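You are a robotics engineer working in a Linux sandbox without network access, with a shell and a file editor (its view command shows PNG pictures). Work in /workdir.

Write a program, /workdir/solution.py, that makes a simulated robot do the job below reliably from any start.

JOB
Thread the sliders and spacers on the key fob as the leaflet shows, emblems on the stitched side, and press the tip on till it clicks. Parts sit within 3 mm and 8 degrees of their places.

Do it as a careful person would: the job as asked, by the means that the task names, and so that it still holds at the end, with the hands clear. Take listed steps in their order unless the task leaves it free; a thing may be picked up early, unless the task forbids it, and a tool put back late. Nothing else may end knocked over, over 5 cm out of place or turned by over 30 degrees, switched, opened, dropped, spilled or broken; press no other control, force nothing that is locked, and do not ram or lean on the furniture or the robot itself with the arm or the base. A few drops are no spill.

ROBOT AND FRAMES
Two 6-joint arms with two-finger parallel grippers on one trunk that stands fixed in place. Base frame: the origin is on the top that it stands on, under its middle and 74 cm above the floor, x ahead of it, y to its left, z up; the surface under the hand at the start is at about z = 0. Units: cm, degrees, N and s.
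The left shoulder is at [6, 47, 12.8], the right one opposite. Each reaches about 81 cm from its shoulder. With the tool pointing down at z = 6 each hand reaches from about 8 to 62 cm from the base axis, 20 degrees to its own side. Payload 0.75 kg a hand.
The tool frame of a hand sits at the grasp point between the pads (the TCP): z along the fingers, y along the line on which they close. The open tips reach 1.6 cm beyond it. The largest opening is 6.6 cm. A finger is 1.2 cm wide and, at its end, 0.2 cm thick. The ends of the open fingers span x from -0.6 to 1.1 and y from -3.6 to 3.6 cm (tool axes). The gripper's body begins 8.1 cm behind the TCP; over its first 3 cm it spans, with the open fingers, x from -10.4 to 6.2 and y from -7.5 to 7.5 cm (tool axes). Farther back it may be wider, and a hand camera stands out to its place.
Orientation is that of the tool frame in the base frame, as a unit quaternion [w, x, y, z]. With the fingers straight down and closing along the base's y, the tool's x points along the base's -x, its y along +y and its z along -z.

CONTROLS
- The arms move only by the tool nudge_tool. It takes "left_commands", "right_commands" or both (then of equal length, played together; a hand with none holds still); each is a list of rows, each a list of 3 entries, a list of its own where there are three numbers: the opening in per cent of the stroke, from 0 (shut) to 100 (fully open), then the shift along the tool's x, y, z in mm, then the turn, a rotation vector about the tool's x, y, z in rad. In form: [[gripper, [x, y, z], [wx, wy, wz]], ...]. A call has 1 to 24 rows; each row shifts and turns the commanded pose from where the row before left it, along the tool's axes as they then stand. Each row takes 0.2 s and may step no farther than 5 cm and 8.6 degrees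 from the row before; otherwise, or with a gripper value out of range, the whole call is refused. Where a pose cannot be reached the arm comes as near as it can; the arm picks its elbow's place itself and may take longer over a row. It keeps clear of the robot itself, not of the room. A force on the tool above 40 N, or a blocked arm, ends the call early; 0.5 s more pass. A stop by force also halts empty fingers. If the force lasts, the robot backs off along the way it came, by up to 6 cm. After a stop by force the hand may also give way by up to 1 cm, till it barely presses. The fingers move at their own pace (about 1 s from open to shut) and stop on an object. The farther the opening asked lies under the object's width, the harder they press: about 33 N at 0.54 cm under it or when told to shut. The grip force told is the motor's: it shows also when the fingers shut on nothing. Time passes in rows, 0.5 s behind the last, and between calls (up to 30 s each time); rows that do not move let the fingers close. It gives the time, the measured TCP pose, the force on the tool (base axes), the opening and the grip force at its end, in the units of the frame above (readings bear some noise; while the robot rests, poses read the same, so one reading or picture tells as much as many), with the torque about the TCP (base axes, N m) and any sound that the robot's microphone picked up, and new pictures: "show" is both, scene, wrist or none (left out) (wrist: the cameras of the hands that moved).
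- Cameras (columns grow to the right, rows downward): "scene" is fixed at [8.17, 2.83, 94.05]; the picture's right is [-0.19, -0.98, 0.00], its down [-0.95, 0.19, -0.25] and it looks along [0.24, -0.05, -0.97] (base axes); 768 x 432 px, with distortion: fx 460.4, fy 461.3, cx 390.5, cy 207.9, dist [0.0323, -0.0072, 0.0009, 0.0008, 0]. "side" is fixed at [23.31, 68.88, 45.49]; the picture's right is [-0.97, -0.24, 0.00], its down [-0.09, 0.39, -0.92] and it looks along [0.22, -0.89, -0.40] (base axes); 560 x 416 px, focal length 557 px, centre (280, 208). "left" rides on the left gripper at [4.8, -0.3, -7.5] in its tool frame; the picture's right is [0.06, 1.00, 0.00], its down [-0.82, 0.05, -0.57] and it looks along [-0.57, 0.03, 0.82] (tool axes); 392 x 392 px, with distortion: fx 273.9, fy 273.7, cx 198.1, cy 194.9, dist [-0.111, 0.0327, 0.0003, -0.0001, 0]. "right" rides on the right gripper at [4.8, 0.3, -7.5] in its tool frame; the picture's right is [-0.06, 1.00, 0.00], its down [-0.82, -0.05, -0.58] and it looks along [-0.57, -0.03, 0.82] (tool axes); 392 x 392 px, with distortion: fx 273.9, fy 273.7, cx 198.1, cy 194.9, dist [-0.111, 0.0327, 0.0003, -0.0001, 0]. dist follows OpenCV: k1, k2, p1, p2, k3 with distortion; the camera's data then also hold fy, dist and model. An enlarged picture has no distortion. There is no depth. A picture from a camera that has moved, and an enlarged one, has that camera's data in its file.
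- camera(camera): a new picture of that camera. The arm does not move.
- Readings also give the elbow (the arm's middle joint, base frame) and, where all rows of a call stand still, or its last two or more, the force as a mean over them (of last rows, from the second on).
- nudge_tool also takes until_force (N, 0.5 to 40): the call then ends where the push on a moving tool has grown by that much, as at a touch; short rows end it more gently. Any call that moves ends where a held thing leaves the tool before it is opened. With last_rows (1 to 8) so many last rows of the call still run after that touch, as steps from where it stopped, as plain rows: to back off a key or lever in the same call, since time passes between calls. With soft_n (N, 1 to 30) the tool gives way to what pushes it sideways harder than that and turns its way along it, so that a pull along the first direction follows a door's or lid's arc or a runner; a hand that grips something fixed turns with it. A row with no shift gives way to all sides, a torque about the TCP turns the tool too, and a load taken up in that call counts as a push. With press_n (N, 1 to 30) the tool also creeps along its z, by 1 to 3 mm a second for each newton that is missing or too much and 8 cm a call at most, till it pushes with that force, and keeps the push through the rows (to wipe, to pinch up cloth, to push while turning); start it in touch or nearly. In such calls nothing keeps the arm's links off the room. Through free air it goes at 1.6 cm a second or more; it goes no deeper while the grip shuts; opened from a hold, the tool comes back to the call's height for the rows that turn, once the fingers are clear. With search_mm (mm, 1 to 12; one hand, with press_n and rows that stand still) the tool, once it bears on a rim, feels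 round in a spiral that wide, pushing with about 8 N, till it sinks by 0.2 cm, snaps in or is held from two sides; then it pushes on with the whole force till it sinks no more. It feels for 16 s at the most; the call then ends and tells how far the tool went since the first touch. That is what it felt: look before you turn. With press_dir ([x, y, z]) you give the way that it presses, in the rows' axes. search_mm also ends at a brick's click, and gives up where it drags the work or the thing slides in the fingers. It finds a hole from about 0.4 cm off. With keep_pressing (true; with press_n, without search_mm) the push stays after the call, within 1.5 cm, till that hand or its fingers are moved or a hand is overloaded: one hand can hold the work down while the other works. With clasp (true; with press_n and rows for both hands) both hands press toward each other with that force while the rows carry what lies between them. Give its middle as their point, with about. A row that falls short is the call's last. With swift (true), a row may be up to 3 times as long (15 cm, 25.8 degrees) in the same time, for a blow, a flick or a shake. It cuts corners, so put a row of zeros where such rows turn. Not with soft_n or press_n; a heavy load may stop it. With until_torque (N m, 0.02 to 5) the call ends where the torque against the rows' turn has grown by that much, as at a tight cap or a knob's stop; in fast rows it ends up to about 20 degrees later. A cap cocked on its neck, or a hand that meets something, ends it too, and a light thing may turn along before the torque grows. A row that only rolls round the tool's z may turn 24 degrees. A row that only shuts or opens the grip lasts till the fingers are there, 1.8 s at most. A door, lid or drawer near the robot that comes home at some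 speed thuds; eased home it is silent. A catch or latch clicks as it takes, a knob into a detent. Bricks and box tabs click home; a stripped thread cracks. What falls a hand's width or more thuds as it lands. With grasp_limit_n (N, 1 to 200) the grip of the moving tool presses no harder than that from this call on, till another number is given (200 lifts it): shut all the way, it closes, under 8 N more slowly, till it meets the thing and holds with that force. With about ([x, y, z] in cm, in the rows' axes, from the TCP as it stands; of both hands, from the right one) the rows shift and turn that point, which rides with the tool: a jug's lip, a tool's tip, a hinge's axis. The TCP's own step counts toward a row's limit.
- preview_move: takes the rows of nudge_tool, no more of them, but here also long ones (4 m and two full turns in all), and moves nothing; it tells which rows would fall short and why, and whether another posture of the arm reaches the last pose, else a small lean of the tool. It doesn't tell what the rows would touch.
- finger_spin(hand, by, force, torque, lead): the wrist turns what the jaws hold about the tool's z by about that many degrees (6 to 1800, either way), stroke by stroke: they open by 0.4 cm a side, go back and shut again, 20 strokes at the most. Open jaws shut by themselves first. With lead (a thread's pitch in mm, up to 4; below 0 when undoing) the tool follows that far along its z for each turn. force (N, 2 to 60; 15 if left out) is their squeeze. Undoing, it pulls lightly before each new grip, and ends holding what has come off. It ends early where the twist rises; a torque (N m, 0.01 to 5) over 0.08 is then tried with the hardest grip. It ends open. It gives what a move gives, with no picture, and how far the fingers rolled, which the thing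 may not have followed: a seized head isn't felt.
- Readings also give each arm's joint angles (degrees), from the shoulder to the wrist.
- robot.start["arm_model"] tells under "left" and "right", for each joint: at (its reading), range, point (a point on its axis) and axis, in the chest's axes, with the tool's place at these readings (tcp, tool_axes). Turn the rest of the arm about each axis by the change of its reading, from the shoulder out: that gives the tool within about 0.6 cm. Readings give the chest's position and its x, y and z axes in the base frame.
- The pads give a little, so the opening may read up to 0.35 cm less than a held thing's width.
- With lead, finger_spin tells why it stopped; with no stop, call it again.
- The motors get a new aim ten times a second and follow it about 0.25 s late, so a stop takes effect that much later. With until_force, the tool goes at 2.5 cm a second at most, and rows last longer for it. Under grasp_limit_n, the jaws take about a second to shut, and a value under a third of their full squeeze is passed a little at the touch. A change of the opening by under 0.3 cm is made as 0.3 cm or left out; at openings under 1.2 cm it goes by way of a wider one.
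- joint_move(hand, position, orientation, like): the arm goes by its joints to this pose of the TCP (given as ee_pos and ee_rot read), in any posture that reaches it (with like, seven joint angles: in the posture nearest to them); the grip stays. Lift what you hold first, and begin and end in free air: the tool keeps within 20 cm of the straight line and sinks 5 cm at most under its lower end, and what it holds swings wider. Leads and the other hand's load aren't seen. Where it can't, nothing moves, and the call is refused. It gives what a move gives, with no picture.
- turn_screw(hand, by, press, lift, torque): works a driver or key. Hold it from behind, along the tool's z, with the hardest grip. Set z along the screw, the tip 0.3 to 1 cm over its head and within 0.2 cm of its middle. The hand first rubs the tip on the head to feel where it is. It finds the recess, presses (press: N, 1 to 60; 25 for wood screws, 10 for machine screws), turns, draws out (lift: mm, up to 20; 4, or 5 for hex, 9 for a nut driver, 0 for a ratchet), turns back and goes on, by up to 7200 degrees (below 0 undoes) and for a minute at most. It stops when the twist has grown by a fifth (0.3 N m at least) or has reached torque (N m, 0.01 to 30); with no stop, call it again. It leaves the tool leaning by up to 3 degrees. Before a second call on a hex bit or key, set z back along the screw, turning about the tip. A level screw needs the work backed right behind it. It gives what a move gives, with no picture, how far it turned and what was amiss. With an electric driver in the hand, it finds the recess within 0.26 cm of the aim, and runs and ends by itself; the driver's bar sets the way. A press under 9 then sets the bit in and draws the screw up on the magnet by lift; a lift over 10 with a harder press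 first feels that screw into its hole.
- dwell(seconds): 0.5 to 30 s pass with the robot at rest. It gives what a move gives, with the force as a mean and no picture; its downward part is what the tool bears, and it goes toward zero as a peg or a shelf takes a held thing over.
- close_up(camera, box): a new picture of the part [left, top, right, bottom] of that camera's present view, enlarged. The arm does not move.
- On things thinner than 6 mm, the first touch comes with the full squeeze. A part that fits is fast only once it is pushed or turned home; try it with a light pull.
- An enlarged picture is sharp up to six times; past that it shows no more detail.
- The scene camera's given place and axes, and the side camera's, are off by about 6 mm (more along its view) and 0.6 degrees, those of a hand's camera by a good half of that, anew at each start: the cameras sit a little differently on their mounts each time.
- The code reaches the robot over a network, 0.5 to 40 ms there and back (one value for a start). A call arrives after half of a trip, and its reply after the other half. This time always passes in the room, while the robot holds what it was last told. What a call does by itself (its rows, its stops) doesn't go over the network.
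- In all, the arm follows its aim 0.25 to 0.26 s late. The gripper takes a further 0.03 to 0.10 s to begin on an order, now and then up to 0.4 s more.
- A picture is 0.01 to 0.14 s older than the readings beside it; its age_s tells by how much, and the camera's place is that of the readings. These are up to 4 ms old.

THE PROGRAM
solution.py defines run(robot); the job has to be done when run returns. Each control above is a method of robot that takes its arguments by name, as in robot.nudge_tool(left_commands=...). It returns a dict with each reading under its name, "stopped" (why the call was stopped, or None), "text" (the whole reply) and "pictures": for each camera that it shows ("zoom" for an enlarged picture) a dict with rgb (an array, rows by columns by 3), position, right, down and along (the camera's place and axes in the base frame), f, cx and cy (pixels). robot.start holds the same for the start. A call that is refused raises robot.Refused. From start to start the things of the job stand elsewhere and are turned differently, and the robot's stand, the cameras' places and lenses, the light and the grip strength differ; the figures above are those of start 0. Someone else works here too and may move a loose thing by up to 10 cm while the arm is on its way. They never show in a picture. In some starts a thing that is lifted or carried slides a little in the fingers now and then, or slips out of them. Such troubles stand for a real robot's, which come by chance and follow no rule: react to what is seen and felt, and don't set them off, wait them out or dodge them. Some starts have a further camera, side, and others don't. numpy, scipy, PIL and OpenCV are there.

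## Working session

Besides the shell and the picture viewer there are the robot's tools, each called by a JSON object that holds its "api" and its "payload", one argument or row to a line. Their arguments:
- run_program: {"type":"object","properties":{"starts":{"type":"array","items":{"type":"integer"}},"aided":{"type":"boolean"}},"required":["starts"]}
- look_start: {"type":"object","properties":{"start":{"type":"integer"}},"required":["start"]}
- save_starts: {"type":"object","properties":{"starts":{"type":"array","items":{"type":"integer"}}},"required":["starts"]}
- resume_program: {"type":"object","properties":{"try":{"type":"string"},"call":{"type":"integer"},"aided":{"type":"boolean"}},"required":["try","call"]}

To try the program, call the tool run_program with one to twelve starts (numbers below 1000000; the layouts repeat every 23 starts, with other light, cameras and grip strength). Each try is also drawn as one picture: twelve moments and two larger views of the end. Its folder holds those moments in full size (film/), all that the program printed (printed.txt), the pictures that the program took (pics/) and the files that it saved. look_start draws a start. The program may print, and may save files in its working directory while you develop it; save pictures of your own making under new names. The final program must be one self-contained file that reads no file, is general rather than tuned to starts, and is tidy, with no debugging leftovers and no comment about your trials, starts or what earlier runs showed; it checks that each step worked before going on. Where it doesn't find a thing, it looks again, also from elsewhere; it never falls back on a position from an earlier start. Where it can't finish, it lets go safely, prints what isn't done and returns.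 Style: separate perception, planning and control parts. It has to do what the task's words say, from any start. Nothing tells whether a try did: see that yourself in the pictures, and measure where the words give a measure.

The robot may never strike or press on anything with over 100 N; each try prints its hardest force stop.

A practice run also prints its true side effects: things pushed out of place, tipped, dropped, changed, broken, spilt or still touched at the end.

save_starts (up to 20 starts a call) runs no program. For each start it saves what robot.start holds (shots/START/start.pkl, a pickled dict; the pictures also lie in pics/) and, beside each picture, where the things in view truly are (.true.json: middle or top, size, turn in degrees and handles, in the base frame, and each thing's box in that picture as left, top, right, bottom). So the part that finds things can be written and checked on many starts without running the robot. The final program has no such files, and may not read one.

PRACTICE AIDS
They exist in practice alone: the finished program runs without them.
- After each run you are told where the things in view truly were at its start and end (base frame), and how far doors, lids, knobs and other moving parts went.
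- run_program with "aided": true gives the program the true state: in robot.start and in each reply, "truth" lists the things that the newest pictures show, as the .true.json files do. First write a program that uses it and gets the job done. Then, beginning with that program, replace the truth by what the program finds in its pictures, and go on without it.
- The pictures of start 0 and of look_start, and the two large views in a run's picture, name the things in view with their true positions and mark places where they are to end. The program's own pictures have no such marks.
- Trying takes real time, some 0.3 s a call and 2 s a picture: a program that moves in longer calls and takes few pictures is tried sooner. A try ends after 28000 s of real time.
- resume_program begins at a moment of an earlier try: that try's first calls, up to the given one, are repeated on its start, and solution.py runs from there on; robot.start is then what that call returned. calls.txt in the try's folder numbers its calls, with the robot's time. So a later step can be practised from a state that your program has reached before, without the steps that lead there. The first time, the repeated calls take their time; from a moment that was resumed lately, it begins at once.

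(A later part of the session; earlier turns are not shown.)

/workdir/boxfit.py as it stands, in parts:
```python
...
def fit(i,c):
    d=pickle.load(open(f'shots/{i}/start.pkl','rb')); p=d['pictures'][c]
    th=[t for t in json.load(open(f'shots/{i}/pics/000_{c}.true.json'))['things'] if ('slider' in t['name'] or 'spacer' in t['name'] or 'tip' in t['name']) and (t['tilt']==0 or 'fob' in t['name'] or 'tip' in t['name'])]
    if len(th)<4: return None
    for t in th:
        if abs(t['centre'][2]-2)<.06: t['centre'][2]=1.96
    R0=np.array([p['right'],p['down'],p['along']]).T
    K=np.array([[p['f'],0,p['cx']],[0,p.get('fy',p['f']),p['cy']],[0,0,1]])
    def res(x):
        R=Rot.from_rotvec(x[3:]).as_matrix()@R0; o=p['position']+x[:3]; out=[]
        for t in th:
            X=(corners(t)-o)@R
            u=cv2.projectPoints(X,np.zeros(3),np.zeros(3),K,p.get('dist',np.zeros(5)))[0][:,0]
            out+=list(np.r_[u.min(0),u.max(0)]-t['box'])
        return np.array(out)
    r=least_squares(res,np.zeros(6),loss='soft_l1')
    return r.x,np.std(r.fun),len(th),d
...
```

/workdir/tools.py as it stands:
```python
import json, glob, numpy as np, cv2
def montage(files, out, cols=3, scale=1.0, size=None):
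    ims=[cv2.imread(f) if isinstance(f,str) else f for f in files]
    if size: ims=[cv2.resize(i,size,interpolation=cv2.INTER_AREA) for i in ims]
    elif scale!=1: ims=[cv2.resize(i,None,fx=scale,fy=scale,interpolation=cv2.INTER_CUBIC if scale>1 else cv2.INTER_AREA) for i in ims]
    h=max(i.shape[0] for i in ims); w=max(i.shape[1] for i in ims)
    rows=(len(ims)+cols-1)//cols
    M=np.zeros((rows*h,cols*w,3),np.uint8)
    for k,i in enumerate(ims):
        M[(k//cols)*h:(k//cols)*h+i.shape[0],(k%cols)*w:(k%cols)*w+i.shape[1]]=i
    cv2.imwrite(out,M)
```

```bash
cd /workdir; sed -i "s/\['things'\] if (/['things'] if 'box' in t and (/" boxfit.py; python3 boxfit.py
```

```text
left 0 [13.82  6.18 -1.05] [-11.6   25.64  -3.12] 3.84 6 [53.2, 23.8, 0.0, 53.3, 0.0, 103.8, 52.8]
left 1 [0.06 0.78 0.78] [-3.    2.47  0.06] 1.95 8 [52.3, 17.8, 0.0, 66.8, 0.1, 96.3, 52.0]
left 2 [-0.37  1.66  0.24] [-4.2   0.48 -0.55] 1.49 6 [49.6, 2.7, 0.0, 79.5, 0.0, 98.7, 49.4]
left 3 [-0.77 -0.32  0.4 ] [ 0.17 -1.59 -0.97] 1.17 8 [49.9, 5.8, 0.0, 73.3, 0.0, 101.8, 49.7]
left 4 [-2.84  1.3  -0.84] [-2.24 -6.63 -2.82] 1.9 4 [51.3, 12.6, 0.0, 74.2, 0.0, 94.0, 51.0]
left 5 [0.95 1.55 0.22] [-2.88  0.47 -1.66] 13.91 5 [53.7, 25.4, 0.0, 55.1, 0.0, 100.5, 53.3]
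left 6 [11.8  14.35 -9.69] [-27.06  23.69   3.21] 6.3 4 [33.6, -1.3, 0.0, 84.8, 0.0, 97.4, 33.4]
left 7 [-0.14 -0.83  0.39] [ 0.02 -4.76  1.64] 2.44 9 [50.8, 11.5, 0.0, 65.3, 0.0, 104.1, 50.5]
left 8 [9.08 4.21 0.6 ] [-5.52 16.59 -0.55] 13.02 5 [40.3, 6.0, 0.0, 83.3, 0.0, 91.7, 40.2]
left 9 [-0.31  1.07  0.18] [-1.76  0.3  -1.91] 0.94 6 [50.1, 6.4, 0.0, 72.7, 0.0, 101.7, 49.9]
left 10 [2.62 3.92 0.42] [-6.43  8.07  0.06] 3.38 7 [52.4, 18.2, 0.0, 66.3, -0.1, 96.6, 52.1]
left 11 [ 8.3   6.73 -0.52] [-15.52  19.1    2.66] 2.97 5 [50.9, 10.7, 0.0, 77.0, 0.0, 93.3, 50.7]
left 12 [1.08 1.76 0.23] [-2.94  3.77 -3.22] 1.14 6 [51.2, 12.4, 0.0, 74.6, 0.1, 93.9, 51.0]
left 13 [0.16 1.41 0.31] [-0.74  1.43 -2.05] 2.98 6 [51.8, 16.7, 0.0, 62.0, 0.0, 102.2, 51.5]
left 14 [ 0.12 -0.22  0.06] [ 0.05  0.48 -0.11] 1.76 8 [49.9, 4.5, 0.0, 76.3, -0.1, 100.1, 49.6]
left 15 [-0.05  2.25  0.21] [-3.58  3.01 -0.74] 0.66 5 [60.8, 20.0, 0.0, 52.9, 0.1, 107.9, 60.4]
left 16 [ 0.89 -0.16  0.53] [-0.16  1.82 -0.43] 7.58 6 [51.2, 11.9, 0.0, 75.1, 0.1, 93.7, 50.9]
left 17 [0.01 0.02 0.01] [ 3.52 -3.12 -3.03] 35.43 7 [41.6, 11.0, 0.0, 76.4, 0.0, 93.4, 41.4]
left 18 [ 1.82  4.44 -0.14] [-7.08  4.66  1.07] 12.75 6 [52.1, 17.0, 0.0, 67.9, 0.0, 96.0, 51.8]
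left 19 [5.27 4.78 0.01] [-6.2   7.53 -0.56] 1.73 4 [38.0, -2.6, 0.0, 80.8, -0.1, 102.6, 37.9]
left 20 [1.4  1.   0.64] [-0.76  4.25  2.32] 4.82 7 [37.2, -5.8, 0.0, 81.2, 0.0, 105.4, 37.1]
left 21 [-1.37 -0.7   0.24] [ 1.87 -3.29 -1.36] 3.53 5 [31.5, 8.1, 0.0, 80.4, 0.0, 92.4, 31.3]
left 22 [-0.16  0.23 -0.56] [-0.33 -2.51  0.87] 1.22 8 [49.1, -2.1, 0.0, 77.2, 0.0, 105.7, 48.9]
left 23 [12.86  4.87 -1.07] [-9.81 25.51 -2.74] 4.31 5 [55.0, 33.7, 0.0, 41.1, 0.0, 106.2, 54.7]
left 24 [-0.92  0.8   0.59] [-3.49  1.38 -1.21] 1.06 9 [51.2, 14.0, 0.0, 61.7, 0.1, 105.1, 50.9]
left 25 [-0.17  3.14 -0.59] [-7.07  0.14 -0.84] 1.14 5 [50.9, 10.2, 0.0, 77.6, 0.0, 93.1, 50.5]
right 0 [ 0.72 -0.17  1.05] [2.14 2.25 1.74] 1.35 7 [50.9, 10.0, 0.0, 77.9, 0.0, 93.0, 50.5]
right 1 [  6.54 -12.07  -1.11] [21.56 11.78  5.81] 5.3 5 [50.4, 7.2, 0.0, 81.6, 0.1, 92.0, 49.9]
right 2 [ 1.85 -0.55  0.45] [0.62 4.03 4.86] 1.84 7 [53.3, 26.1, 0.0, 47.0, 0.1, 107.7, 53.1]
right 3 [13.36 -5.3  -1.71] [ 9.71 23.92 -3.03] 7.08 5 [52.0, 16.6, 0.0, 68.6, 0.2, 95.7, 51.6]
right 4 [ 4.08 -0.82  2.17] [ 2.68  9.42 -1.19] 4.29 6 [51.2, 13.4, 0.0, 66.0, 0.0, 101.4, 50.8]
right 5 [ 3.93 -4.79  0.6 ] [10.42  8.94 -1.98] 2.72 7 [41.0, 8.3, 0.0, 80.1, 0.1, 92.4, 40.6]
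right 6 [-0.46 -0.44  0.27] [ 0.17 -0.28  0.33] 2.3 7 [63.9, 42.9, 0.0, 24.6, 0.1, 113.6, 63.7]
right 7 [ 1.71 -2.11  1.07] [4.59 4.02 2.95] 9.9 6 [51.5, 13.7, 0.0, 72.8, 0.0, 94.5, 51.2]
right 8 [0.76 0.32 0.58] [0.47 2.37 3.51] 7.07 7 [53.9, 26.9, 0.0, 52.7, 0.0, 101.4, 53.6]
right 9 [ 1.23 -0.02  1.42] [ 1.44  3.07 -3.88] 0.75 7 [61.3, 24.0, 0.0, 46.4, 0.0, 110.4, 61.0]
right 10 [ 8.52 -0.83  2.06] [-2.97 10.63  1.86] 10.35 7 [49.7, 3.4, 0.0, 73.6, 0.1, 103.7, 49.4]
right 11 [ 1.01  0.01 -0.04] [ 0.16  2.39 -0.36] 3.02 9 [52.4, 19.4, 0.0, 59.2, -0.1, 102.3, 52.1]
right 12 [ 1.99 -0.68  1.47] [ 0.74  4.32 -2.21] 4.67 6 [52.6, 20.5, 0.0, 58.0, -0.1, 102.4, 52.4]
right 13 [ 9.51 -5.24  2.89] [ 4.97 12.42 -2.26] 8.4 7 [50.3, 7.4, 0.0, 71.6, 0.1, 101.6, 50.1]
right 14 [ 0.94 -0.76  0.23] [ 4.46  4.18 -0.49] 7.92 7 [53.8, 26.4, 0.0, 53.5, 0.0, 101.1, 53.6]
right 15 [ 0.47 -0.1   0.56] [1.29 2.58 0.74] 1.17 8 [50.2, 6.2, 0.0, 77.4, -0.1, 97.3, 49.9]
right 16 [-0.62 -0.17  0.56] [4.72 1.42 1.37] 1.1 9 [52.1, 18.5, 0.0, 57.9, -0.1, 104.4, 51.8]
right 17 [ 2.23 -0.41  0.05] [ 0.85  3.16 -2.3 ] 4.64 7 [55.3, 35.5, 0.0, 38.1, 0.1, 107.4, 55.0]
right 18 [ 2.7  -0.57  1.31] [1.04 5.47 1.81] 12.5 7 [40.8, 7.8, 0.0, 80.7, 0.1, 92.2, 40.5]
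right 19 [ 8.25 -3.31  1.58] [ 6.34 15.14 -0.69] 11.6 8 [54.2, 29.0, 0.0, 49.1, 0.1, 102.8, 53.9]
right 20 [ 0.63 -1.68  0.08] [ 3.1   1.85 -0.42] 10.44 8 [55.6, 38.5, 0.0, 32.6, 0.0, 109.9, 55.4]
right 21 [15.12 -8.75 -5.82] [18.92 28.83  6.03] 16.42 4 [53.5, 24.8, 0.0, 56.0, 0.1, 100.2, 53.2]
right 22 [0.43 0.01 0.28] [1.03 1.51 1.92] 3.6 7 [63.7, 40.5, 0.0, 28.9, 0.0, 111.6, 63.5]
right 23 [ 0.51 -0.12  0.02] [1.47 0.84 2.13] 2.23 8 [50.5, 8.5, 0.0, 72.2, 0.0, 100.1, 50.2]
right 24 [  5.23 -11.28  -1.68] [20.94  9.06  4.35] 4.88 5 [51.5, 13.5, 0.0, 73.0, 0.0, 94.4, 51.1]
right 25 [ 1.71 -0.69  1.7 ] [1.38 4.62 5.02] 4.98 7 [52.5, 19.5, 0.0, 64.2, 0.0, 97.2, 52.3]
scene 0 [0.94 0.84 0.65] [-0.08  0.44  0.21] 1.02 10 None
scene 1 [13.86 -2.84  2.88] [0.71 5.67 0.36] 1.7 8 None
scene 2 [ 1.98 -1.53  0.04] [ 0.86  0.91 -0.14] 0.82 9 None
scene 3 [ 1.28  2.55 -0.95] [-1.55  1.53  0.31] 1.03 9 None
scene 4 [2.67 3.34 2.18] [-2.46  2.32 -0.1 ] 1.81 9 None
scene 5 [ 4.53 -0.59  0.83] [0.01 2.45 0.26] 2.76 10 None
scene 6 [-2.65 -0.42  1.26] [ 0.62 -2.06  0.16] 1.02 10 None
scene 7 [1.53 0.43 0.69] [-0.34  1.58  0.14] 0.83 10 None
scene 8 [ 0.31  2.67 -1.25] [-2.37  0.35 -0.63] 0.9 11 None
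scene 9 [0.06 0.35 0.66] [-0.   0.7 -0.1] 1.42 10 None
scene 10 [-0.12 -2.11  1.96] [ 1.21 -0.43  0.99] 1.57 11 None
scene 11 [ 0.71 -7.7   2.45] [ 2.8   0.44 -0.45] 2.0 9 None
scene 12 [ 1.27 -1.38  0.95] [0.47 1.53 0.24] 1.67 10 None
scene 13 [ 4.22 -0.89  2.56] [0.72 1.68 0.64] 1.67 9 None
scene 14 [ 1.08 -0.33  0.8 ] [0.03 1.02 0.35] 2.07 10 None
scene 15 [ 1.69 -0.66 -2.23] [ 0.82  1.4  -0.45] 1.21 10 None
scene 16 [0.02 4.09 1.01] [-1.8   0.43 -0.16] 1.31 11 None
scene 17 [-0.32  2.3  -0.64] [-1.04 -0.08 -0.17] 0.96 10 None
scene 18 [0.21 2.85 0.56] [-0.92  0.02 -0.46] 1.06 10 None
scene 19 [ 0.54 -1.66  0.23] [ 1.12 -0.2   0.69] 0.81 10 None
scene 20 [2.08 0.65 0.06] [-0.99  0.8   0.33] 1.04 10 None
scene 21 [0.69 1.07 0.27] [-1.17  0.81  0.19] 0.86 11 None
scene 22 [-0.52  0.93 -0.83] [-0.45 -0.12  0.01] 3.19 11 None
scene 23 [ 2.31  3.54 -1.15] [-1.35  0.91  0.44] 6.47 10 None
scene 24 [ 2.    0.48 -0.87] [-0.64  1.41 -0.1 ] 4.6 11 None
scene 25 [0.7  2.62 0.77] [-1.42  0.66  0.18] 0.66 9 None
```

```bash
cd /workdir; mkdir -p dev; cat > dev/base.py <<'EOF'
import numpy as np, pickle, time
from scipy.spatial.transform import Rotation as Rot
def pose(r,h):
    T=np.eye(4); q=r[h+'_ee_rot']; T[:3,:3]=Rot.from_quat([q[1],q[2],q[3],q[0]]).as_matrix(); T[:3,3]=r[h+'_ee_pos']; return T
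def strip(r):
    o={k:v for k,v in r.items() if k!='pictures'}
    o['pictures']={c:{k:v for k,v in p.items() if k!='rgb'} for c,p in r.get('pictures',{}).items()}
    return o
def mk(p,yaw,lean=0,roll=0):
    T=np.eye(4);T[:3,:3]=(Rot.from_euler('z',yaw,degrees=True)*Rot.from_euler('y',180+lean,degrees=True)*Rot.from_euler('x',roll,degrees=True)).as_matrix();T[:3,3]=p;return T
class Dev:
    def __init__(s,robot):
        s.robot=robot; s.log=[]; s.cmd={h:pose(robot.start,h) for h in ('left','right')}; s.grip={'left':100,'right':100}
        s.log.append(('start',dict(s.cmd),strip(robot.start))); s.last=robot.start; s.truth=robot.start.get('truth')
    def rows(s,h,T,n):
        D=np.linalg.inv(s.cmd[h])@T
        w=Rot.from_matrix(D[:3,:3]).as_rotvec()
        rows=[];cur=np.eye(4)
        for i in range(1,n+1):
            N=np.eye(4);N[:3,:3]=Rot.from_rotvec(w*i/n).as_matrix();N[:3,3]=D[:3,3]*i/n
            d=np.linalg.inv(cur)@N;cur=N
            rows.append([s.grip[h],(d[:3,3]*10).tolist(),Rot.from_matrix(d[:3,:3]).as_rotvec().tolist()])
        return rows
    def go(s,tag,n=None,step=4,extra=0,kw={},**T):
        if n is None:
            n=1
            for h in T:
                D=np.linalg.inv(s.cmd[h])@T[h]
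                n=max(n,int(np.ceil(max(np.linalg.norm(D[:3,3])/step,np.linalg.norm(Rot.from_matrix(D[:3,:3]).as_rotvec())/0.145))))
        a={h+'_commands':s.rows(h,T[h],n)+[[s.grip[h],[0,0,0],[0,0,0]]]*extra for h in T}
        r=s.robot.nudge_tool(**a,**kw)
        for h in T: s.cmd[h]=T[h].copy()
        s.log.append((tag,dict(s.cmd),strip(r))); s.last=r
        for h in T:
            E=np.linalg.inv(T[h])@pose(r,h)
            print(tag,h,r['time'],np.round(T[h][:3,3],2),np.round(pose(r,h)[:3,3]-T[h][:3,3],2),np.round(np.degrees(Rot.from_matrix(E[:3,:3]).as_rotvec()),1),r[h+'_force'],r[h+'_opening'],r[h+'_finger_force'],r['stopped'])
        return r
    def pic(s,tag,cam,box=None):
        r=s.robot.camera(camera=cam) if box is None else s.robot.close_up(camera=cam,box=[int(b) for b in box])
        o=strip(s.last); o['pictures']=r['pictures']; o['cam']=cam; o['truth']=r.get('truth')
        s.log.append((tag,dict(s.cmd),o)); return list(r['pictures'].values())[0]
    def save(s): pickle.dump(s.log,open('log.pkl','wb'))
    def thing(s,name): return [t for t in s.truth if name in t['name']]
def proj(p,X):
    R=np.array([p['right'],p['down'],p['along']]); x=R@(np.array(X)-p['position']); return np.array([p['cx']+p['f']*x[0]/x[2],p['cy']+p['f']*x[1]/x[2]])
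EOF
cat > dev/e2.py <<'EOF'
def run(robot):
    d=Dev(robot)
    d.go('park',left=mk([26,48,22],0),right=mk([26,-48,22],0))
    p=d.pic('scene','scene'); d.truth=d.log[-1][2]['truth']
    b=d.thing('board')[0]['centre']
    for dy in (-20,0,20):
        u=proj(p,[39,b[1]+dy,1.4]); w=p['f']*22/np.linalg.norm(p['position']-np.array(b))
        w=min(w*1.3,215)
        x0=np.clip(u[0]-w,0,768-2*w); y0=np.clip(u[1]-w*.8,0,432-1.6*w)
        d.pic('tile','scene',[x0,y0,x0+2*w,y0+1.6*w])
    d.pic('finger100','right')
    d.save()
EOF
cat dev/base.py dev/e2.py > solution.py
```

```text
(no output)
```

{"api": "run_program", "payload": {
  "starts": [2,4,13,15],
  "aided": true
}}

```text
start 2: the program crashed; ended at 3 s after 2 calls; force stops 0; side effects: none; picture: runs/005_start2/film.png
truly, at the start (base frame, cm): slider key fob middle [32.5, 3.0, 2.0], turned 90.0 degrees; blue slider middle [40.6, 2.2, 2.0], turned 165.0 degrees; brass spacer middle [40.5, 11.7, 2.0], turned -4.0 degrees; white slider middle [51.0, 6.9, 1.2], turned -106.0 degrees; brass spacer middle [50.6, -7.4, 0.6], turned -155.0 degrees; red slider middle [40.7, -8.4, 2.0], turned 132.0 degrees; brass spacer middle [26.5, 23.9, 2.0], turned 54.0 degrees; yellow slider middle [46.5, 22.8, 2.0], turned -168.0 degrees; brass spacer middle [45.4, -0.9, 2.0], turned 171.0 degrees; green slider middle [29.0, 18.5, 2.0], turned -90.0 degrees; silver strap tip middle [29.0, -15.5, 2.0], turned -90.0 degrees; key fob board middle [35.5, 1.5, 0.7], turned -90.0 degrees; key fob leaflet middle [65.8, -0.6, 13.3], turned -95.0 degrees; yellow duster middle [31.2, 55.9, 2.3], its own corners [[42.1, 58.5, 0.2], [32.7, 56.9, 0.1], [23.5, 46.8, 0.1], [33.2, 58.8, 6.2]], 20% lying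 open
truly, at the end (base frame, cm): slider key fob middle [32.5, 3.0, 2.0], turned 90.0 degrees; blue slider middle [40.6, 2.2, 2.0], turned 165.0 degrees; brass spacer middle [40.5, 11.7, 2.0], turned -4.0 degrees; white slider middle [51.0, 6.9, 1.2], turned -106.0 degrees; brass spacer middle [50.6, -7.4, 0.6], turned -155.0 degrees; red slider middle [40.7, -8.4, 2.0], turned 132.0 degrees; brass spacer middle [26.5, 23.9, 2.0], turned 54.0 degrees; yellow slider middle [46.5, 22.8, 2.0], turned -168.0 degrees; brass spacer middle [45.4, -0.9, 2.0], turned 171.0 degrees; green slider middle [29.0, 18.5, 2.0], turned -90.0 degrees; silver strap tip middle [29.0, -15.5, 2.0], turned -90.0 degrees; yellow duster middle [31.2, 55.9, 2.3], its own corners [[42.1, 58.5, 0.2], [32.7, 56.9, 0.1], [23.5, 46.8, 0.1], [33.2, 58.8, 6.2]], 20% lying open
park left 2.5 [26. 48. 22.] [-0.13  0.06  0.13] [0.6 0.5 0.1] [5.4, 0.9, 5.7] 6.61 0.0 None
park right 2.5 [ 26. -48.  22.] [ 0.   -0.14 -0.18] [-0.6  0.5  0.1] [6.3, 0.5, 3.6] 6.61 0.1 None
Traceback (most recent call last):
  File "solution.py", line 50, in run
    b=d.thing('board')[0]['centre']
      ~~~~~~~~~~~~~~~~^^^
IndexError: list index out of range

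start 4: the program crashed; ended at 2 s after 2 calls; force stops 0; side effects: none; picture: runs/005_start4/film.png
truly, at the start (base frame, cm): slider key fob middle [32.4, 3.4, 2.0], turned 88.0 degrees; blue slider middle [46.9, -7.6, 2.0], turned 149.0 degrees; brass spacer middle [45.3, -14.5, 2.0], turned 25.0 degrees; white slider middle [51.3, 9.6, 1.2], turned -76.0 degrees; brass spacer middle [41.9, -1.4, 2.0], turned -49.0 degrees; red slider middle [51.4, 16.1, 0.7], turned 32.0 degrees; brass spacer middle [34.7, 29.4, 2.0], turned 73.0 degrees; yellow slider middle [45.5, -2.6, 2.0], turned -169.0 degrees; brass spacer middle [38.6, 3.8, 2.0], turned 38.0 degrees; green slider middle [31.7, 24.4, 2.0], turned -126.0 degrees; silver strap tip middle [28.3, -15.0, 2.0], turned -92.0 degrees; key fob board middle [35.3, 1.8, 0.7], turned -92.0 degrees; key fob leaflet middle [65.9, -0.4, 13.3], turned -93.0 degrees
truly, at the end (base frame, cm): slider key fob middle [32.4, 3.4, 2.0], turned 88.0 degrees; blue slider middle [46.9, -7.6, 2.0], turned 149.0 degrees; brass spacer middle [45.3, -14.5, 2.0], turned 25.0 degrees; white slider middle [51.3, 9.6, 1.2], turned -76.0 degrees; brass spacer middle [41.9, -1.4, 2.0], turned -49.0 degrees; red slider middle [51.4, 16.1, 0.7], turned 32.0 degrees; brass spacer middle [34.7, 29.4, 2.0], turned 73.0 degrees; yellow slider middle [45.5, -2.6, 2.0], turned -169.0 degrees; brass spacer middle [38.6, 3.8, 2.0], turned 38.0 degrees; green slider middle [31.7, 24.4, 2.0], turned -126.0 degrees; silver strap tip middle [28.3, -15.0, 2.0], turned -92.0 degrees; yellow duster middle [31.2, 55.9, 2.3], its own corners [[42.1, 58.5, 0.2], [32.7, 56.8, 0.1], [23.5, 46.8, 0.1], [33.3, 58.8, 6.2]],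 20% lying open
park left 2.4 [26. 48. 22.] [ 0.26  0.03 -0.14] [ 0.7  0.2 -0.1] [7.9, 0.4, 2.0] 6.6 0.1 None
park right 2.4 [ 26. -48.  22.] [0.17 0.17 0.12] [-0.3  0.1 -0.1] [8.2, -0.7, 6.3] 6.6 0.0 None
Traceback (most recent call last):
  File "solution.py", line 50, in run
    b=d.thing('board')[0]['centre']
      ~~~~~~~~~~~~~~~~^^^
IndexError: list index out of range

start 13: the program crashed; ended at 3 s after 2 calls; force stops 0; side effects: none; picture: runs/005_start13/film.png
truly, at the start (base frame, cm): slider key fob middle [32.5, 3.0, 2.0], turned 90.0 degrees; blue slider middle [38.2, -3.1, 2.0], turned -53.0 degrees; brass spacer middle [49.4, 7.2, 2.0], turned -170.0 degrees; white slider middle [39.2, -12.9, 2.0], turned -140.0 degrees; brass spacer middle [50.7, -15.9, 1.2], turned -90.0 degrees; red slider middle [51.0, -12.6, 0.6], turned 18.0 degrees; brass spacer middle [28.2, 22.9, 2.0], turned -11.0 degrees; yellow slider middle [42.4, -4.1, 2.0], turned 125.0 degrees; brass spacer middle [45.5, -19.8, 2.0], turned -52.0 degrees; green slider middle [28.9, 28.8, 2.0], turned 110.0 degrees; silver strap tip middle [29.0, -15.5, 2.0], turned -90.0 degrees; key fob board middle [35.5, 1.5, 0.7], turned -90.0 degrees; key fob leaflet middle [65.5, -6.4, 13.3], turned -96.0 degrees
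truly, at the end (base frame, cm): slider key fob middle [32.5, 3.0, 2.0], turned 90.0 degrees; blue slider middle [38.2, -3.1, 2.0], turned -53.0 degrees; brass spacer middle [49.4, 7.2, 2.0], turned -170.0 degrees; white slider middle [39.2, -12.9, 2.0], turned -140.0 degrees; brass spacer middle [50.7, -15.9, 1.2], turned -90.0 degrees; red slider middle [51.0, -12.6, 0.6], turned 18.0 degrees; brass spacer middle [28.2, 22.9, 2.0], turned -11.0 degrees; yellow slider middle [42.4, -4.1, 2.0], turned 125.0 degrees; brass spacer middle [45.5, -19.8, 2.0], turned -52.0 degrees; green slider middle [28.9, 28.8, 2.0], turned 110.0 degrees; silver strap tip middle [29.0, -15.5, 2.0], turned -90.0 degrees; yellow duster middle [31.2, 55.9, 2.3], its own corners [[42.1, 58.5, 0.2], [32.7, 56.8, 0.1], [23.5, 46.8, 0.1], [33.3, 58.8, 6.2]], 20% lying open
park left 2.8 [26. 48. 22.] [-0.08  0.02 -0.1 ] [ 0.7  0.3 -0.2] [6.9, -0.2, 3.9] 6.6 0.2 None
park right 2.8 [ 26. -48.  22.] [ 0.1   0.11 -0.08] [-0.7  0.2 -0.1] [6.9, 0.5, 4.4] 6.6 0.0 None
Traceback (most recent call last):
  File "solution.py", line 50, in run
    b=d.thing('board')[0]['centre']
      ~~~~~~~~~~~~~~~~^^^
IndexError: list index out of range

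start 15: the program crashed; ended at 3 s after 2 calls; force stops 0; side effects: none; picture: runs/005_start15/film.png
truly, at the start (base frame, cm): slider key fob middle [32.5, -7.0, 2.0], turned 90.0 degrees; blue slider middle [37.0, -30.4, 2.0], turned 162.0 degrees; brass spacer middle [37.5, 2.7, 2.0], turned -5.0 degrees; white slider middle [40.4, -16.0, 2.0], turned 167.0 degrees; brass spacer middle [38.0, -11.3, 2.0], turned 163.0 degrees; red slider middle [50.4, -29.4, 1.2], turned -90.0 degrees; brass spacer middle [30.0, 17.8, 2.0], turned -169.0 degrees; yellow slider middle [46.3, -11.8, 2.0], turned -179.0 degrees; brass spacer middle [45.5, -6.5, 2.0], turned -89.0 degrees; green slider middle [36.8, 13.7, 2.0], turned -31.0 degrees; silver strap tip middle [29.0, -25.5, 2.0], turned -90.0 degrees; key fob board middle [35.5, -8.5, 0.7], turned -90.0 degrees; key fob leaflet middle [65.6, -5.4, 13.3], turned -91.0 degrees
truly, at the end (base frame, cm): slider key fob middle [32.5, -7.0, 2.0], turned 90.0 degrees; blue slider middle [37.0, -30.4, 2.0], turned 162.0 degrees; brass spacer middle [37.5, 2.7, 2.0], turned -5.0 degrees; white slider middle [40.4, -16.0, 2.0], turned 167.0 degrees; brass spacer middle [38.0, -11.3, 2.0], turned 163.0 degrees; red slider middle [50.4, -29.4, 1.2], turned -90.0 degrees; brass spacer middle [30.0, 17.8, 2.0], turned -169.0 degrees; yellow slider middle [46.3, -11.8, 2.0], turned -179.0 degrees; brass spacer middle [45.5, -6.5, 2.0], turned -89.0 degrees; green slider middle [36.8, 13.7, 2.0], turned -31.0 degrees; silver strap tip middle [29.0, -25.5, 2.0], turned -90.0 degrees; yellow duster middle [31.2, 45.9, 2.3], its own corners [[42.1, 48.5, 0.2], [32.7, 46.9, 0.1], [23.5, 36.8, 0.1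], [33.2, 48.8, 6.2]], 20% lying open
park left 2.8 [26. 48. 22.] [-0.02 -0.09 -0.1 ] [ 0.7  0.6 -0.1] [7.7, 0.0, 4.9] 6.59 0.1 None
park right 2.8 [ 26. -48.  22.] [ 0.01 -0.01 -0.05] [-0.6  0.2  0.2] [5.8, 0.3, 4.6] 6.59 0.1 None
Traceback (most recent call last):
  File "solution.py", line 50, in run
    b=d.thing('board')[0]['centre']
      ~~~~~~~~~~~~~~~~^^^
IndexError: list index out of range
```

```bash
cd /workdir; ls -d runs/*; stat -c '%n %y' runs/*/printed.txt
```

```text
runs/002_start0
runs/004_start1
runs/005_start13
runs/005_start15
runs/005_start2
runs/005_start4
runs/002_start0/printed.txt 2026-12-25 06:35:01.509446750 +0000
runs/004_start1/printed.txt 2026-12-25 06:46:37.877476122 +0000
runs/005_start13/printed.txt 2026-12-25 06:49:11.529482603 +0000
runs/005_start15/printed.txt 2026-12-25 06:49:09.073482499 +0000
runs/005_start2/printed.txt 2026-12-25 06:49:05.709482357 +0000
runs/005_start4/printed.txt 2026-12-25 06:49:09.629482522 +0000
```

```bash
cd /workdir; cat > dev/e2.py <<'EOF'
def zoom_at(d,tag,h,X,half):
    T=pose(d.last,h); s=1 if h=='right' else -1
    o=np.array([4.8,.3*s,-7.5]); R=np.array([[-.06*s,1,0],[-.82,-.05*s,-.575],[-.57,-.03*s,.82]])
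    x=R@((np.array(X)-T[:3,3])@T[:3,:3]-o); u=np.array([198,195])+274*x[:2]/x[2]
    u=np.clip(u,half,392-half)
    return d.pic(tag,h,[u[0]-half,u[1]-half,u[0]+half,u[1]+half])
def run(robot):
    d=Dev(robot)
    b=d.thing('board')[0]['centre']
    d.go('park',left=mk([26,48,22],0),right=mk([26,-48,22],0))
    p=d.pic('scene','scene')
    def tile(X,w):
        u=proj(p,X); x0=np.clip(u[0]-w,0,768-2*w); y0=np.clip(u[1]-w*.5625,0,432-1.125*w)
        d.pic('tile','scene',[x0,y0,x0+2*w,y0+1.125*w])
    fob=d.thing('slider key')[0]['centre']; tip=d.thing('tip')[0]['centre']; blue=d.thing('blue')[0]['centre']
    tile(fob,64); tile(tip,64)
    d.go('over',right=mk([26,-25,15],0))
    for g in (100,60,35,15,0):
        d.grip['right']=g; d.go('grip',right=d.cmd['right'],extra=5); d.pic('finger%d'%g,'right')
        if g in (35,0): d.pic('fz%d'%g,'right',[120,110,280,270])
    d.grip['right']=100
    end=np.array(fob)+[0,-8.9,0]
    def look(tag,X,yaw,lean,back=3.5,half=65,roll=0):
        T=mk(X,yaw,lean,roll); T[:3,3]-=T[:3,2]*1.0; T[2,3]+=back
        d.go(tag,right=T); zoom_at(d,tag,'right',X,half); d.pic(tag+'full','right')
    look('tip',tip,0,0); look('tip',tip,-45,0); look('tip',tip,-90,0);look('tip',tip,-90,30)
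    look('tip',tip,0,-35)
    look('blue',blue,0,0); look('blue',blue,38,0); look('blue',blue,38,-35); look('blue',blue,38,30)
    look('end',end,0,0);look('end',end,0,-40);look('end',end,0,30);look('end',end,90,0);look('end',end,90,-40);look('end',end,45,0);look('end',end,-45,0);look('end',end,-90,0)
    look('head',np.array(fob)+[0,4.5,0],0,-25,half=110)
    d.save()
EOF
cat dev/base.py dev/e2.py > solution.py
```

```text
(no output)
```

{"api": "run_program", "payload": {
  "starts": [1],
  "aided": true
}}

```text
start 1: the program ran to its end; ended at 52 s after 71 calls; force stops 0; side effects: none; picture: runs/006_start1/film.png
truly, at the start (base frame, cm): slider key fob middle [32.7, 3.7, 2.0], turned 90.0 degrees; blue slider middle [36.8, -13.2, 2.0], turned 38.0 degrees; brass spacer middle [49.3, -9.5, 2.0], turned 56.0 degrees; white slider middle [49.3, 19.1, 2.0], turned -88.0 degrees; brass spacer middle [42.8, -8.2, 2.0], turned -105.0 degrees; red slider middle [43.9, 6.5, 2.0], turned -70.0 degrees; brass spacer middle [32.8, 19.3, 2.0], turned 120.0 degrees; yellow slider middle [46.7, 11.1, 2.0], turned 7.0 degrees; brass spacer middle [45.3, 1.9, 2.0], turned -99.0 degrees; green slider middle [26.8, 27.6, 2.0], turned -36.0 degrees; silver strap tip middle [29.2, -14.9, 2.0], turned -90.0 degrees; key fob board middle [35.7, 2.2, 0.7], turned -90.0 degrees; key fob leaflet middle [65.8, -2.3, 13.3], turned -93.0 degrees
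truly, at the end (base frame, cm): slider key fob middle [32.7, 3.7, 2.0], turned 90.0 degrees; blue slider middle [36.8, -13.2, 2.0], turned 38.0 degrees; brass spacer middle [49.3, -9.5, 2.0], turned 56.0 degrees; white slider middle [49.3, 19.1, 2.0], turned -88.0 degrees; brass spacer middle [42.8, -8.2, 2.0], turned -105.0 degrees; red slider middle [43.9, 6.5, 2.0], turned -70.0 degrees; brass spacer middle [32.8, 19.3, 2.0], turned 120.0 degrees; yellow slider middle [46.7, 11.1, 2.0], turned 7.0 degrees; brass spacer middle [45.3, 1.9, 2.0], turned -99.0 degrees; green slider middle [26.8, 27.6, 2.0], turned -36.0 degrees; silver strap tip middle [29.2, -14.9, 2.0], turned -90.0 degrees; key fob board middle [35.7, 2.2, 0.7], turned -90.0 degrees; yellow duster middle [31.2, 55.9, 2.3], its own corners [[42.1, 58.5, 0.2], [32.7, 56.9, 0.1], [23.5, 46.8, 0.1], [33.2, 58.8, 6.2]], 20% lying open; key fob leaflet middle [65.8, -2.3, 13.3], turned -93.0 degrees
-0.8 -0.1  0.1] [6.9, 0.0, 4.4] 6.6 0.0 None
over right 4.7 [ 26. -25.  15.] [-0.47 -0.51 -0.04] [-0.2  0.1  0. ] [-4.9, -5.1, -2.2] 6.6 0.0 None
grip right 6.4 [ 26. -25.  15.] [-0.38 -0.39 -0.09] [-0.2  0.   0. ] [-3.8, -5.5, -1.3] 6.6 0.0 None
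grip right 8.6 [ 26. -25.  15.] [-0.36 -0.36 -0.06] [-0.3  0.   0. ] [-2.6, -3.2, -0.5] 3.99 0.0 None
grip right 10.6 [ 26. -25.  15.] [-0.34 -0.34 -0.04] [-0.3 -0.1  0. ] [-3.7, -3.7, -1.0] 2.31 0.0 None
grip right 12.6 [ 26. -25.  15.] [-0.26 -0.29 -0.02] [-0.5 -0.2  0. ] [-1.9, -0.8, 0.9] 0.99 0.1 None
grip right 14.6 [ 26. -25.  15.] [-0.27 -0.25 -0.02] [-0.5 -0.1 -0.1] [-4.1, -2.9, -1.4] 0.0 26.0 None
tip right 16.1 [ 29.2 -14.9   6.5] [-0.26 -0.63 -0.35] [ 0.1  0.1 -0.1] [-5.3, -6.7, 0.3] 6.6 0.0 None
tip right 17.9 [ 29.2 -14.9   6.5] [ 0.   -0.17  0.09] [-0.  -0.1 -0.2] [-1.6, -2.8, 0.0] 6.6 0.0 None
tip right 19.7 [ 29.2 -14.9   6.5] [-0.05 -0.19  0.11] [ 0.  -0.2 -0.2] [-4.4, -6.6, -1.6] 6.6 0.0 None
tip right 21.2 [ 29.2  -15.4    6.37] [ 0.    0.13 -0.24] [ 0.4 -0.5 -0.2] [7.9, 6.2, -3.1] 6.6 0.0 None
tip right 24.5 [ 28.63 -14.9    6.32] [0.17 0.17 0.47] [-0.6 -0.2  0.7] [0.6, 1.4, 4.1] 6.6 0.0 None
blue right 26.1 [ 36.8 -13.2   6.5] [ 0.08 -0.04  0.19] [-0.1 -0.6  0.1] [-6.8, -7.8, -1.4] 6.6 0.1 None
blue right 27.7 [ 36.8 -13.2   6.5] [0.09 0.11 0.19] [ 0.  -0.4  0.1] [-2.9, -1.4, 0.7] 6.6 0.0 None
blue right 29.4 [ 36.35 -13.55   6.32] [ 0.2   0.1  -0.44] [0.1 0.9 0.3] [6.8, 8.0, -3.5] 6.6 0.0 None
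blue right 31.6 [ 37.19 -12.89   6.37] [-0.1   0.11  0.11] [ 0.2 -0.5 -0.2] [-11.7, -12.3, 0.1] 6.6 0.1 None
end right 33.5 [32.7 -5.2  6.5] [-0.21  0.01 -0.58] [ 0.5  0.7 -0.5] [9.2, 12.5, -1.7] 6.6 0.1 None
end right 35.1 [32.06 -5.2   6.27] [ 0.06  0.02 -0.48] [ 0.5  0.4 -0.2] [3.2, 11.6, -2.4] 6.6 0.1 None
end right 37.5 [33.2  -5.2   6.37] [0.11 0.01 0.05] [ 0.2 -0.6  0.1] [-11.4, -12.4, -0.1] 6.6 0.2 None
end right 40.5 [32.7 -5.2  6.5] [ 0.08 -0.04 -0.76] [-0.7  0.9  0.4] [9.6, 14.2, -2.8] 6.6 0.0 None
end right 42.3 [32.7  -5.84  6.27] [-0.2   0.03 -0.6 ] [-0.7  0.6 -0.3] [8.5, 8.8, -4.4] 6.6 0.0 None
end right 44.5 [32.7 -5.2  6.5] [-0.09 -0.11  0.16] [ 0.  -0.1  0.1] [-7.3, -11.1, 0.1] 6.6 0.0 None
end right 47.5 [32.7 -5.2  6.5] [-0.06 -0.01  0.23] [ 0.1 -0.1 -0.3] [-4.2, -6.8, 0.3] 6.6 0.1 None
end right 49.3 [32.7 -5.2  6.5] [0.03 0.   0.29] [-0.1 -0.2 -0.3] [-3.3, -4.2, 2.0] 6.6 0.2 None
head right 52.3 [32.28  8.2   6.41] [ 0.   -0.18  0.19] [0.2 0.4 0.1] [-6.3, -19.7, -1.8] 6.6 0.2 None
```

```bash
cd /workdir; cat >> tools.py <<'EOF'
import pickle
def pics(run):
    L=pickle.load(open(f'runs/{run}/log.pkl','rb'))
    return [(t,c,r,list(r['pictures'].values())[0]) for t,c,r in L if 'cam' in r]
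def bgr(p): return np.ascontiguousarray(p['rgb'][...,::-1])
EOF
python3 -c "
from tools import *
P=pics('006_start1')
print([(i,t) for i,(t,c,r,p) in enumerate(P)])
montage([bgr(p) for t,c,r,p in P if t in('tip','blue','end','head')],'v/a.png',5)
montage([bgr(p) for t,c,r,p in P if t.startswith('f')],'v/b.png',4)
"
```

```text
[(0, 'scene'), (1, 'tile'), (2, 'tile'), (3, 'finger100'), (4, 'finger60'), (5, 'finger35'), (6, 'fz35'), (7, 'finger15'), (8, 'finger0'), (9, 'fz0'), (10, 'tip'), (11, 'tipfull'), (12, 'tip'), (13, 'tipfull'), (14, 'tip'), (15, 'tipfull'), (16, 'tip'), (17, 'tipfull'), (18, 'tip'), (19, 'tipfull'), (20, 'blue'), (21, 'bluefull'), (22, 'blue'), (23, 'bluefull'), (24, 'blue'), (25, 'bluefull'), (26, 'blue'), (27, 'bluefull'), (28, 'end'), (29, 'endfull'), (30, 'end'), (31, 'endfull'), (32, 'end'), (33, 'endfull'), (34, 'end'), (35, 'endfull'), (36, 'end'), (37, 'endfull'), (38, 'end'), (39, 'endfull'), (40, 'end'), (41, 'endfull'), (42, 'end'), (43, 'endfull'), (44, 'head'), (45, 'headfull')]
```

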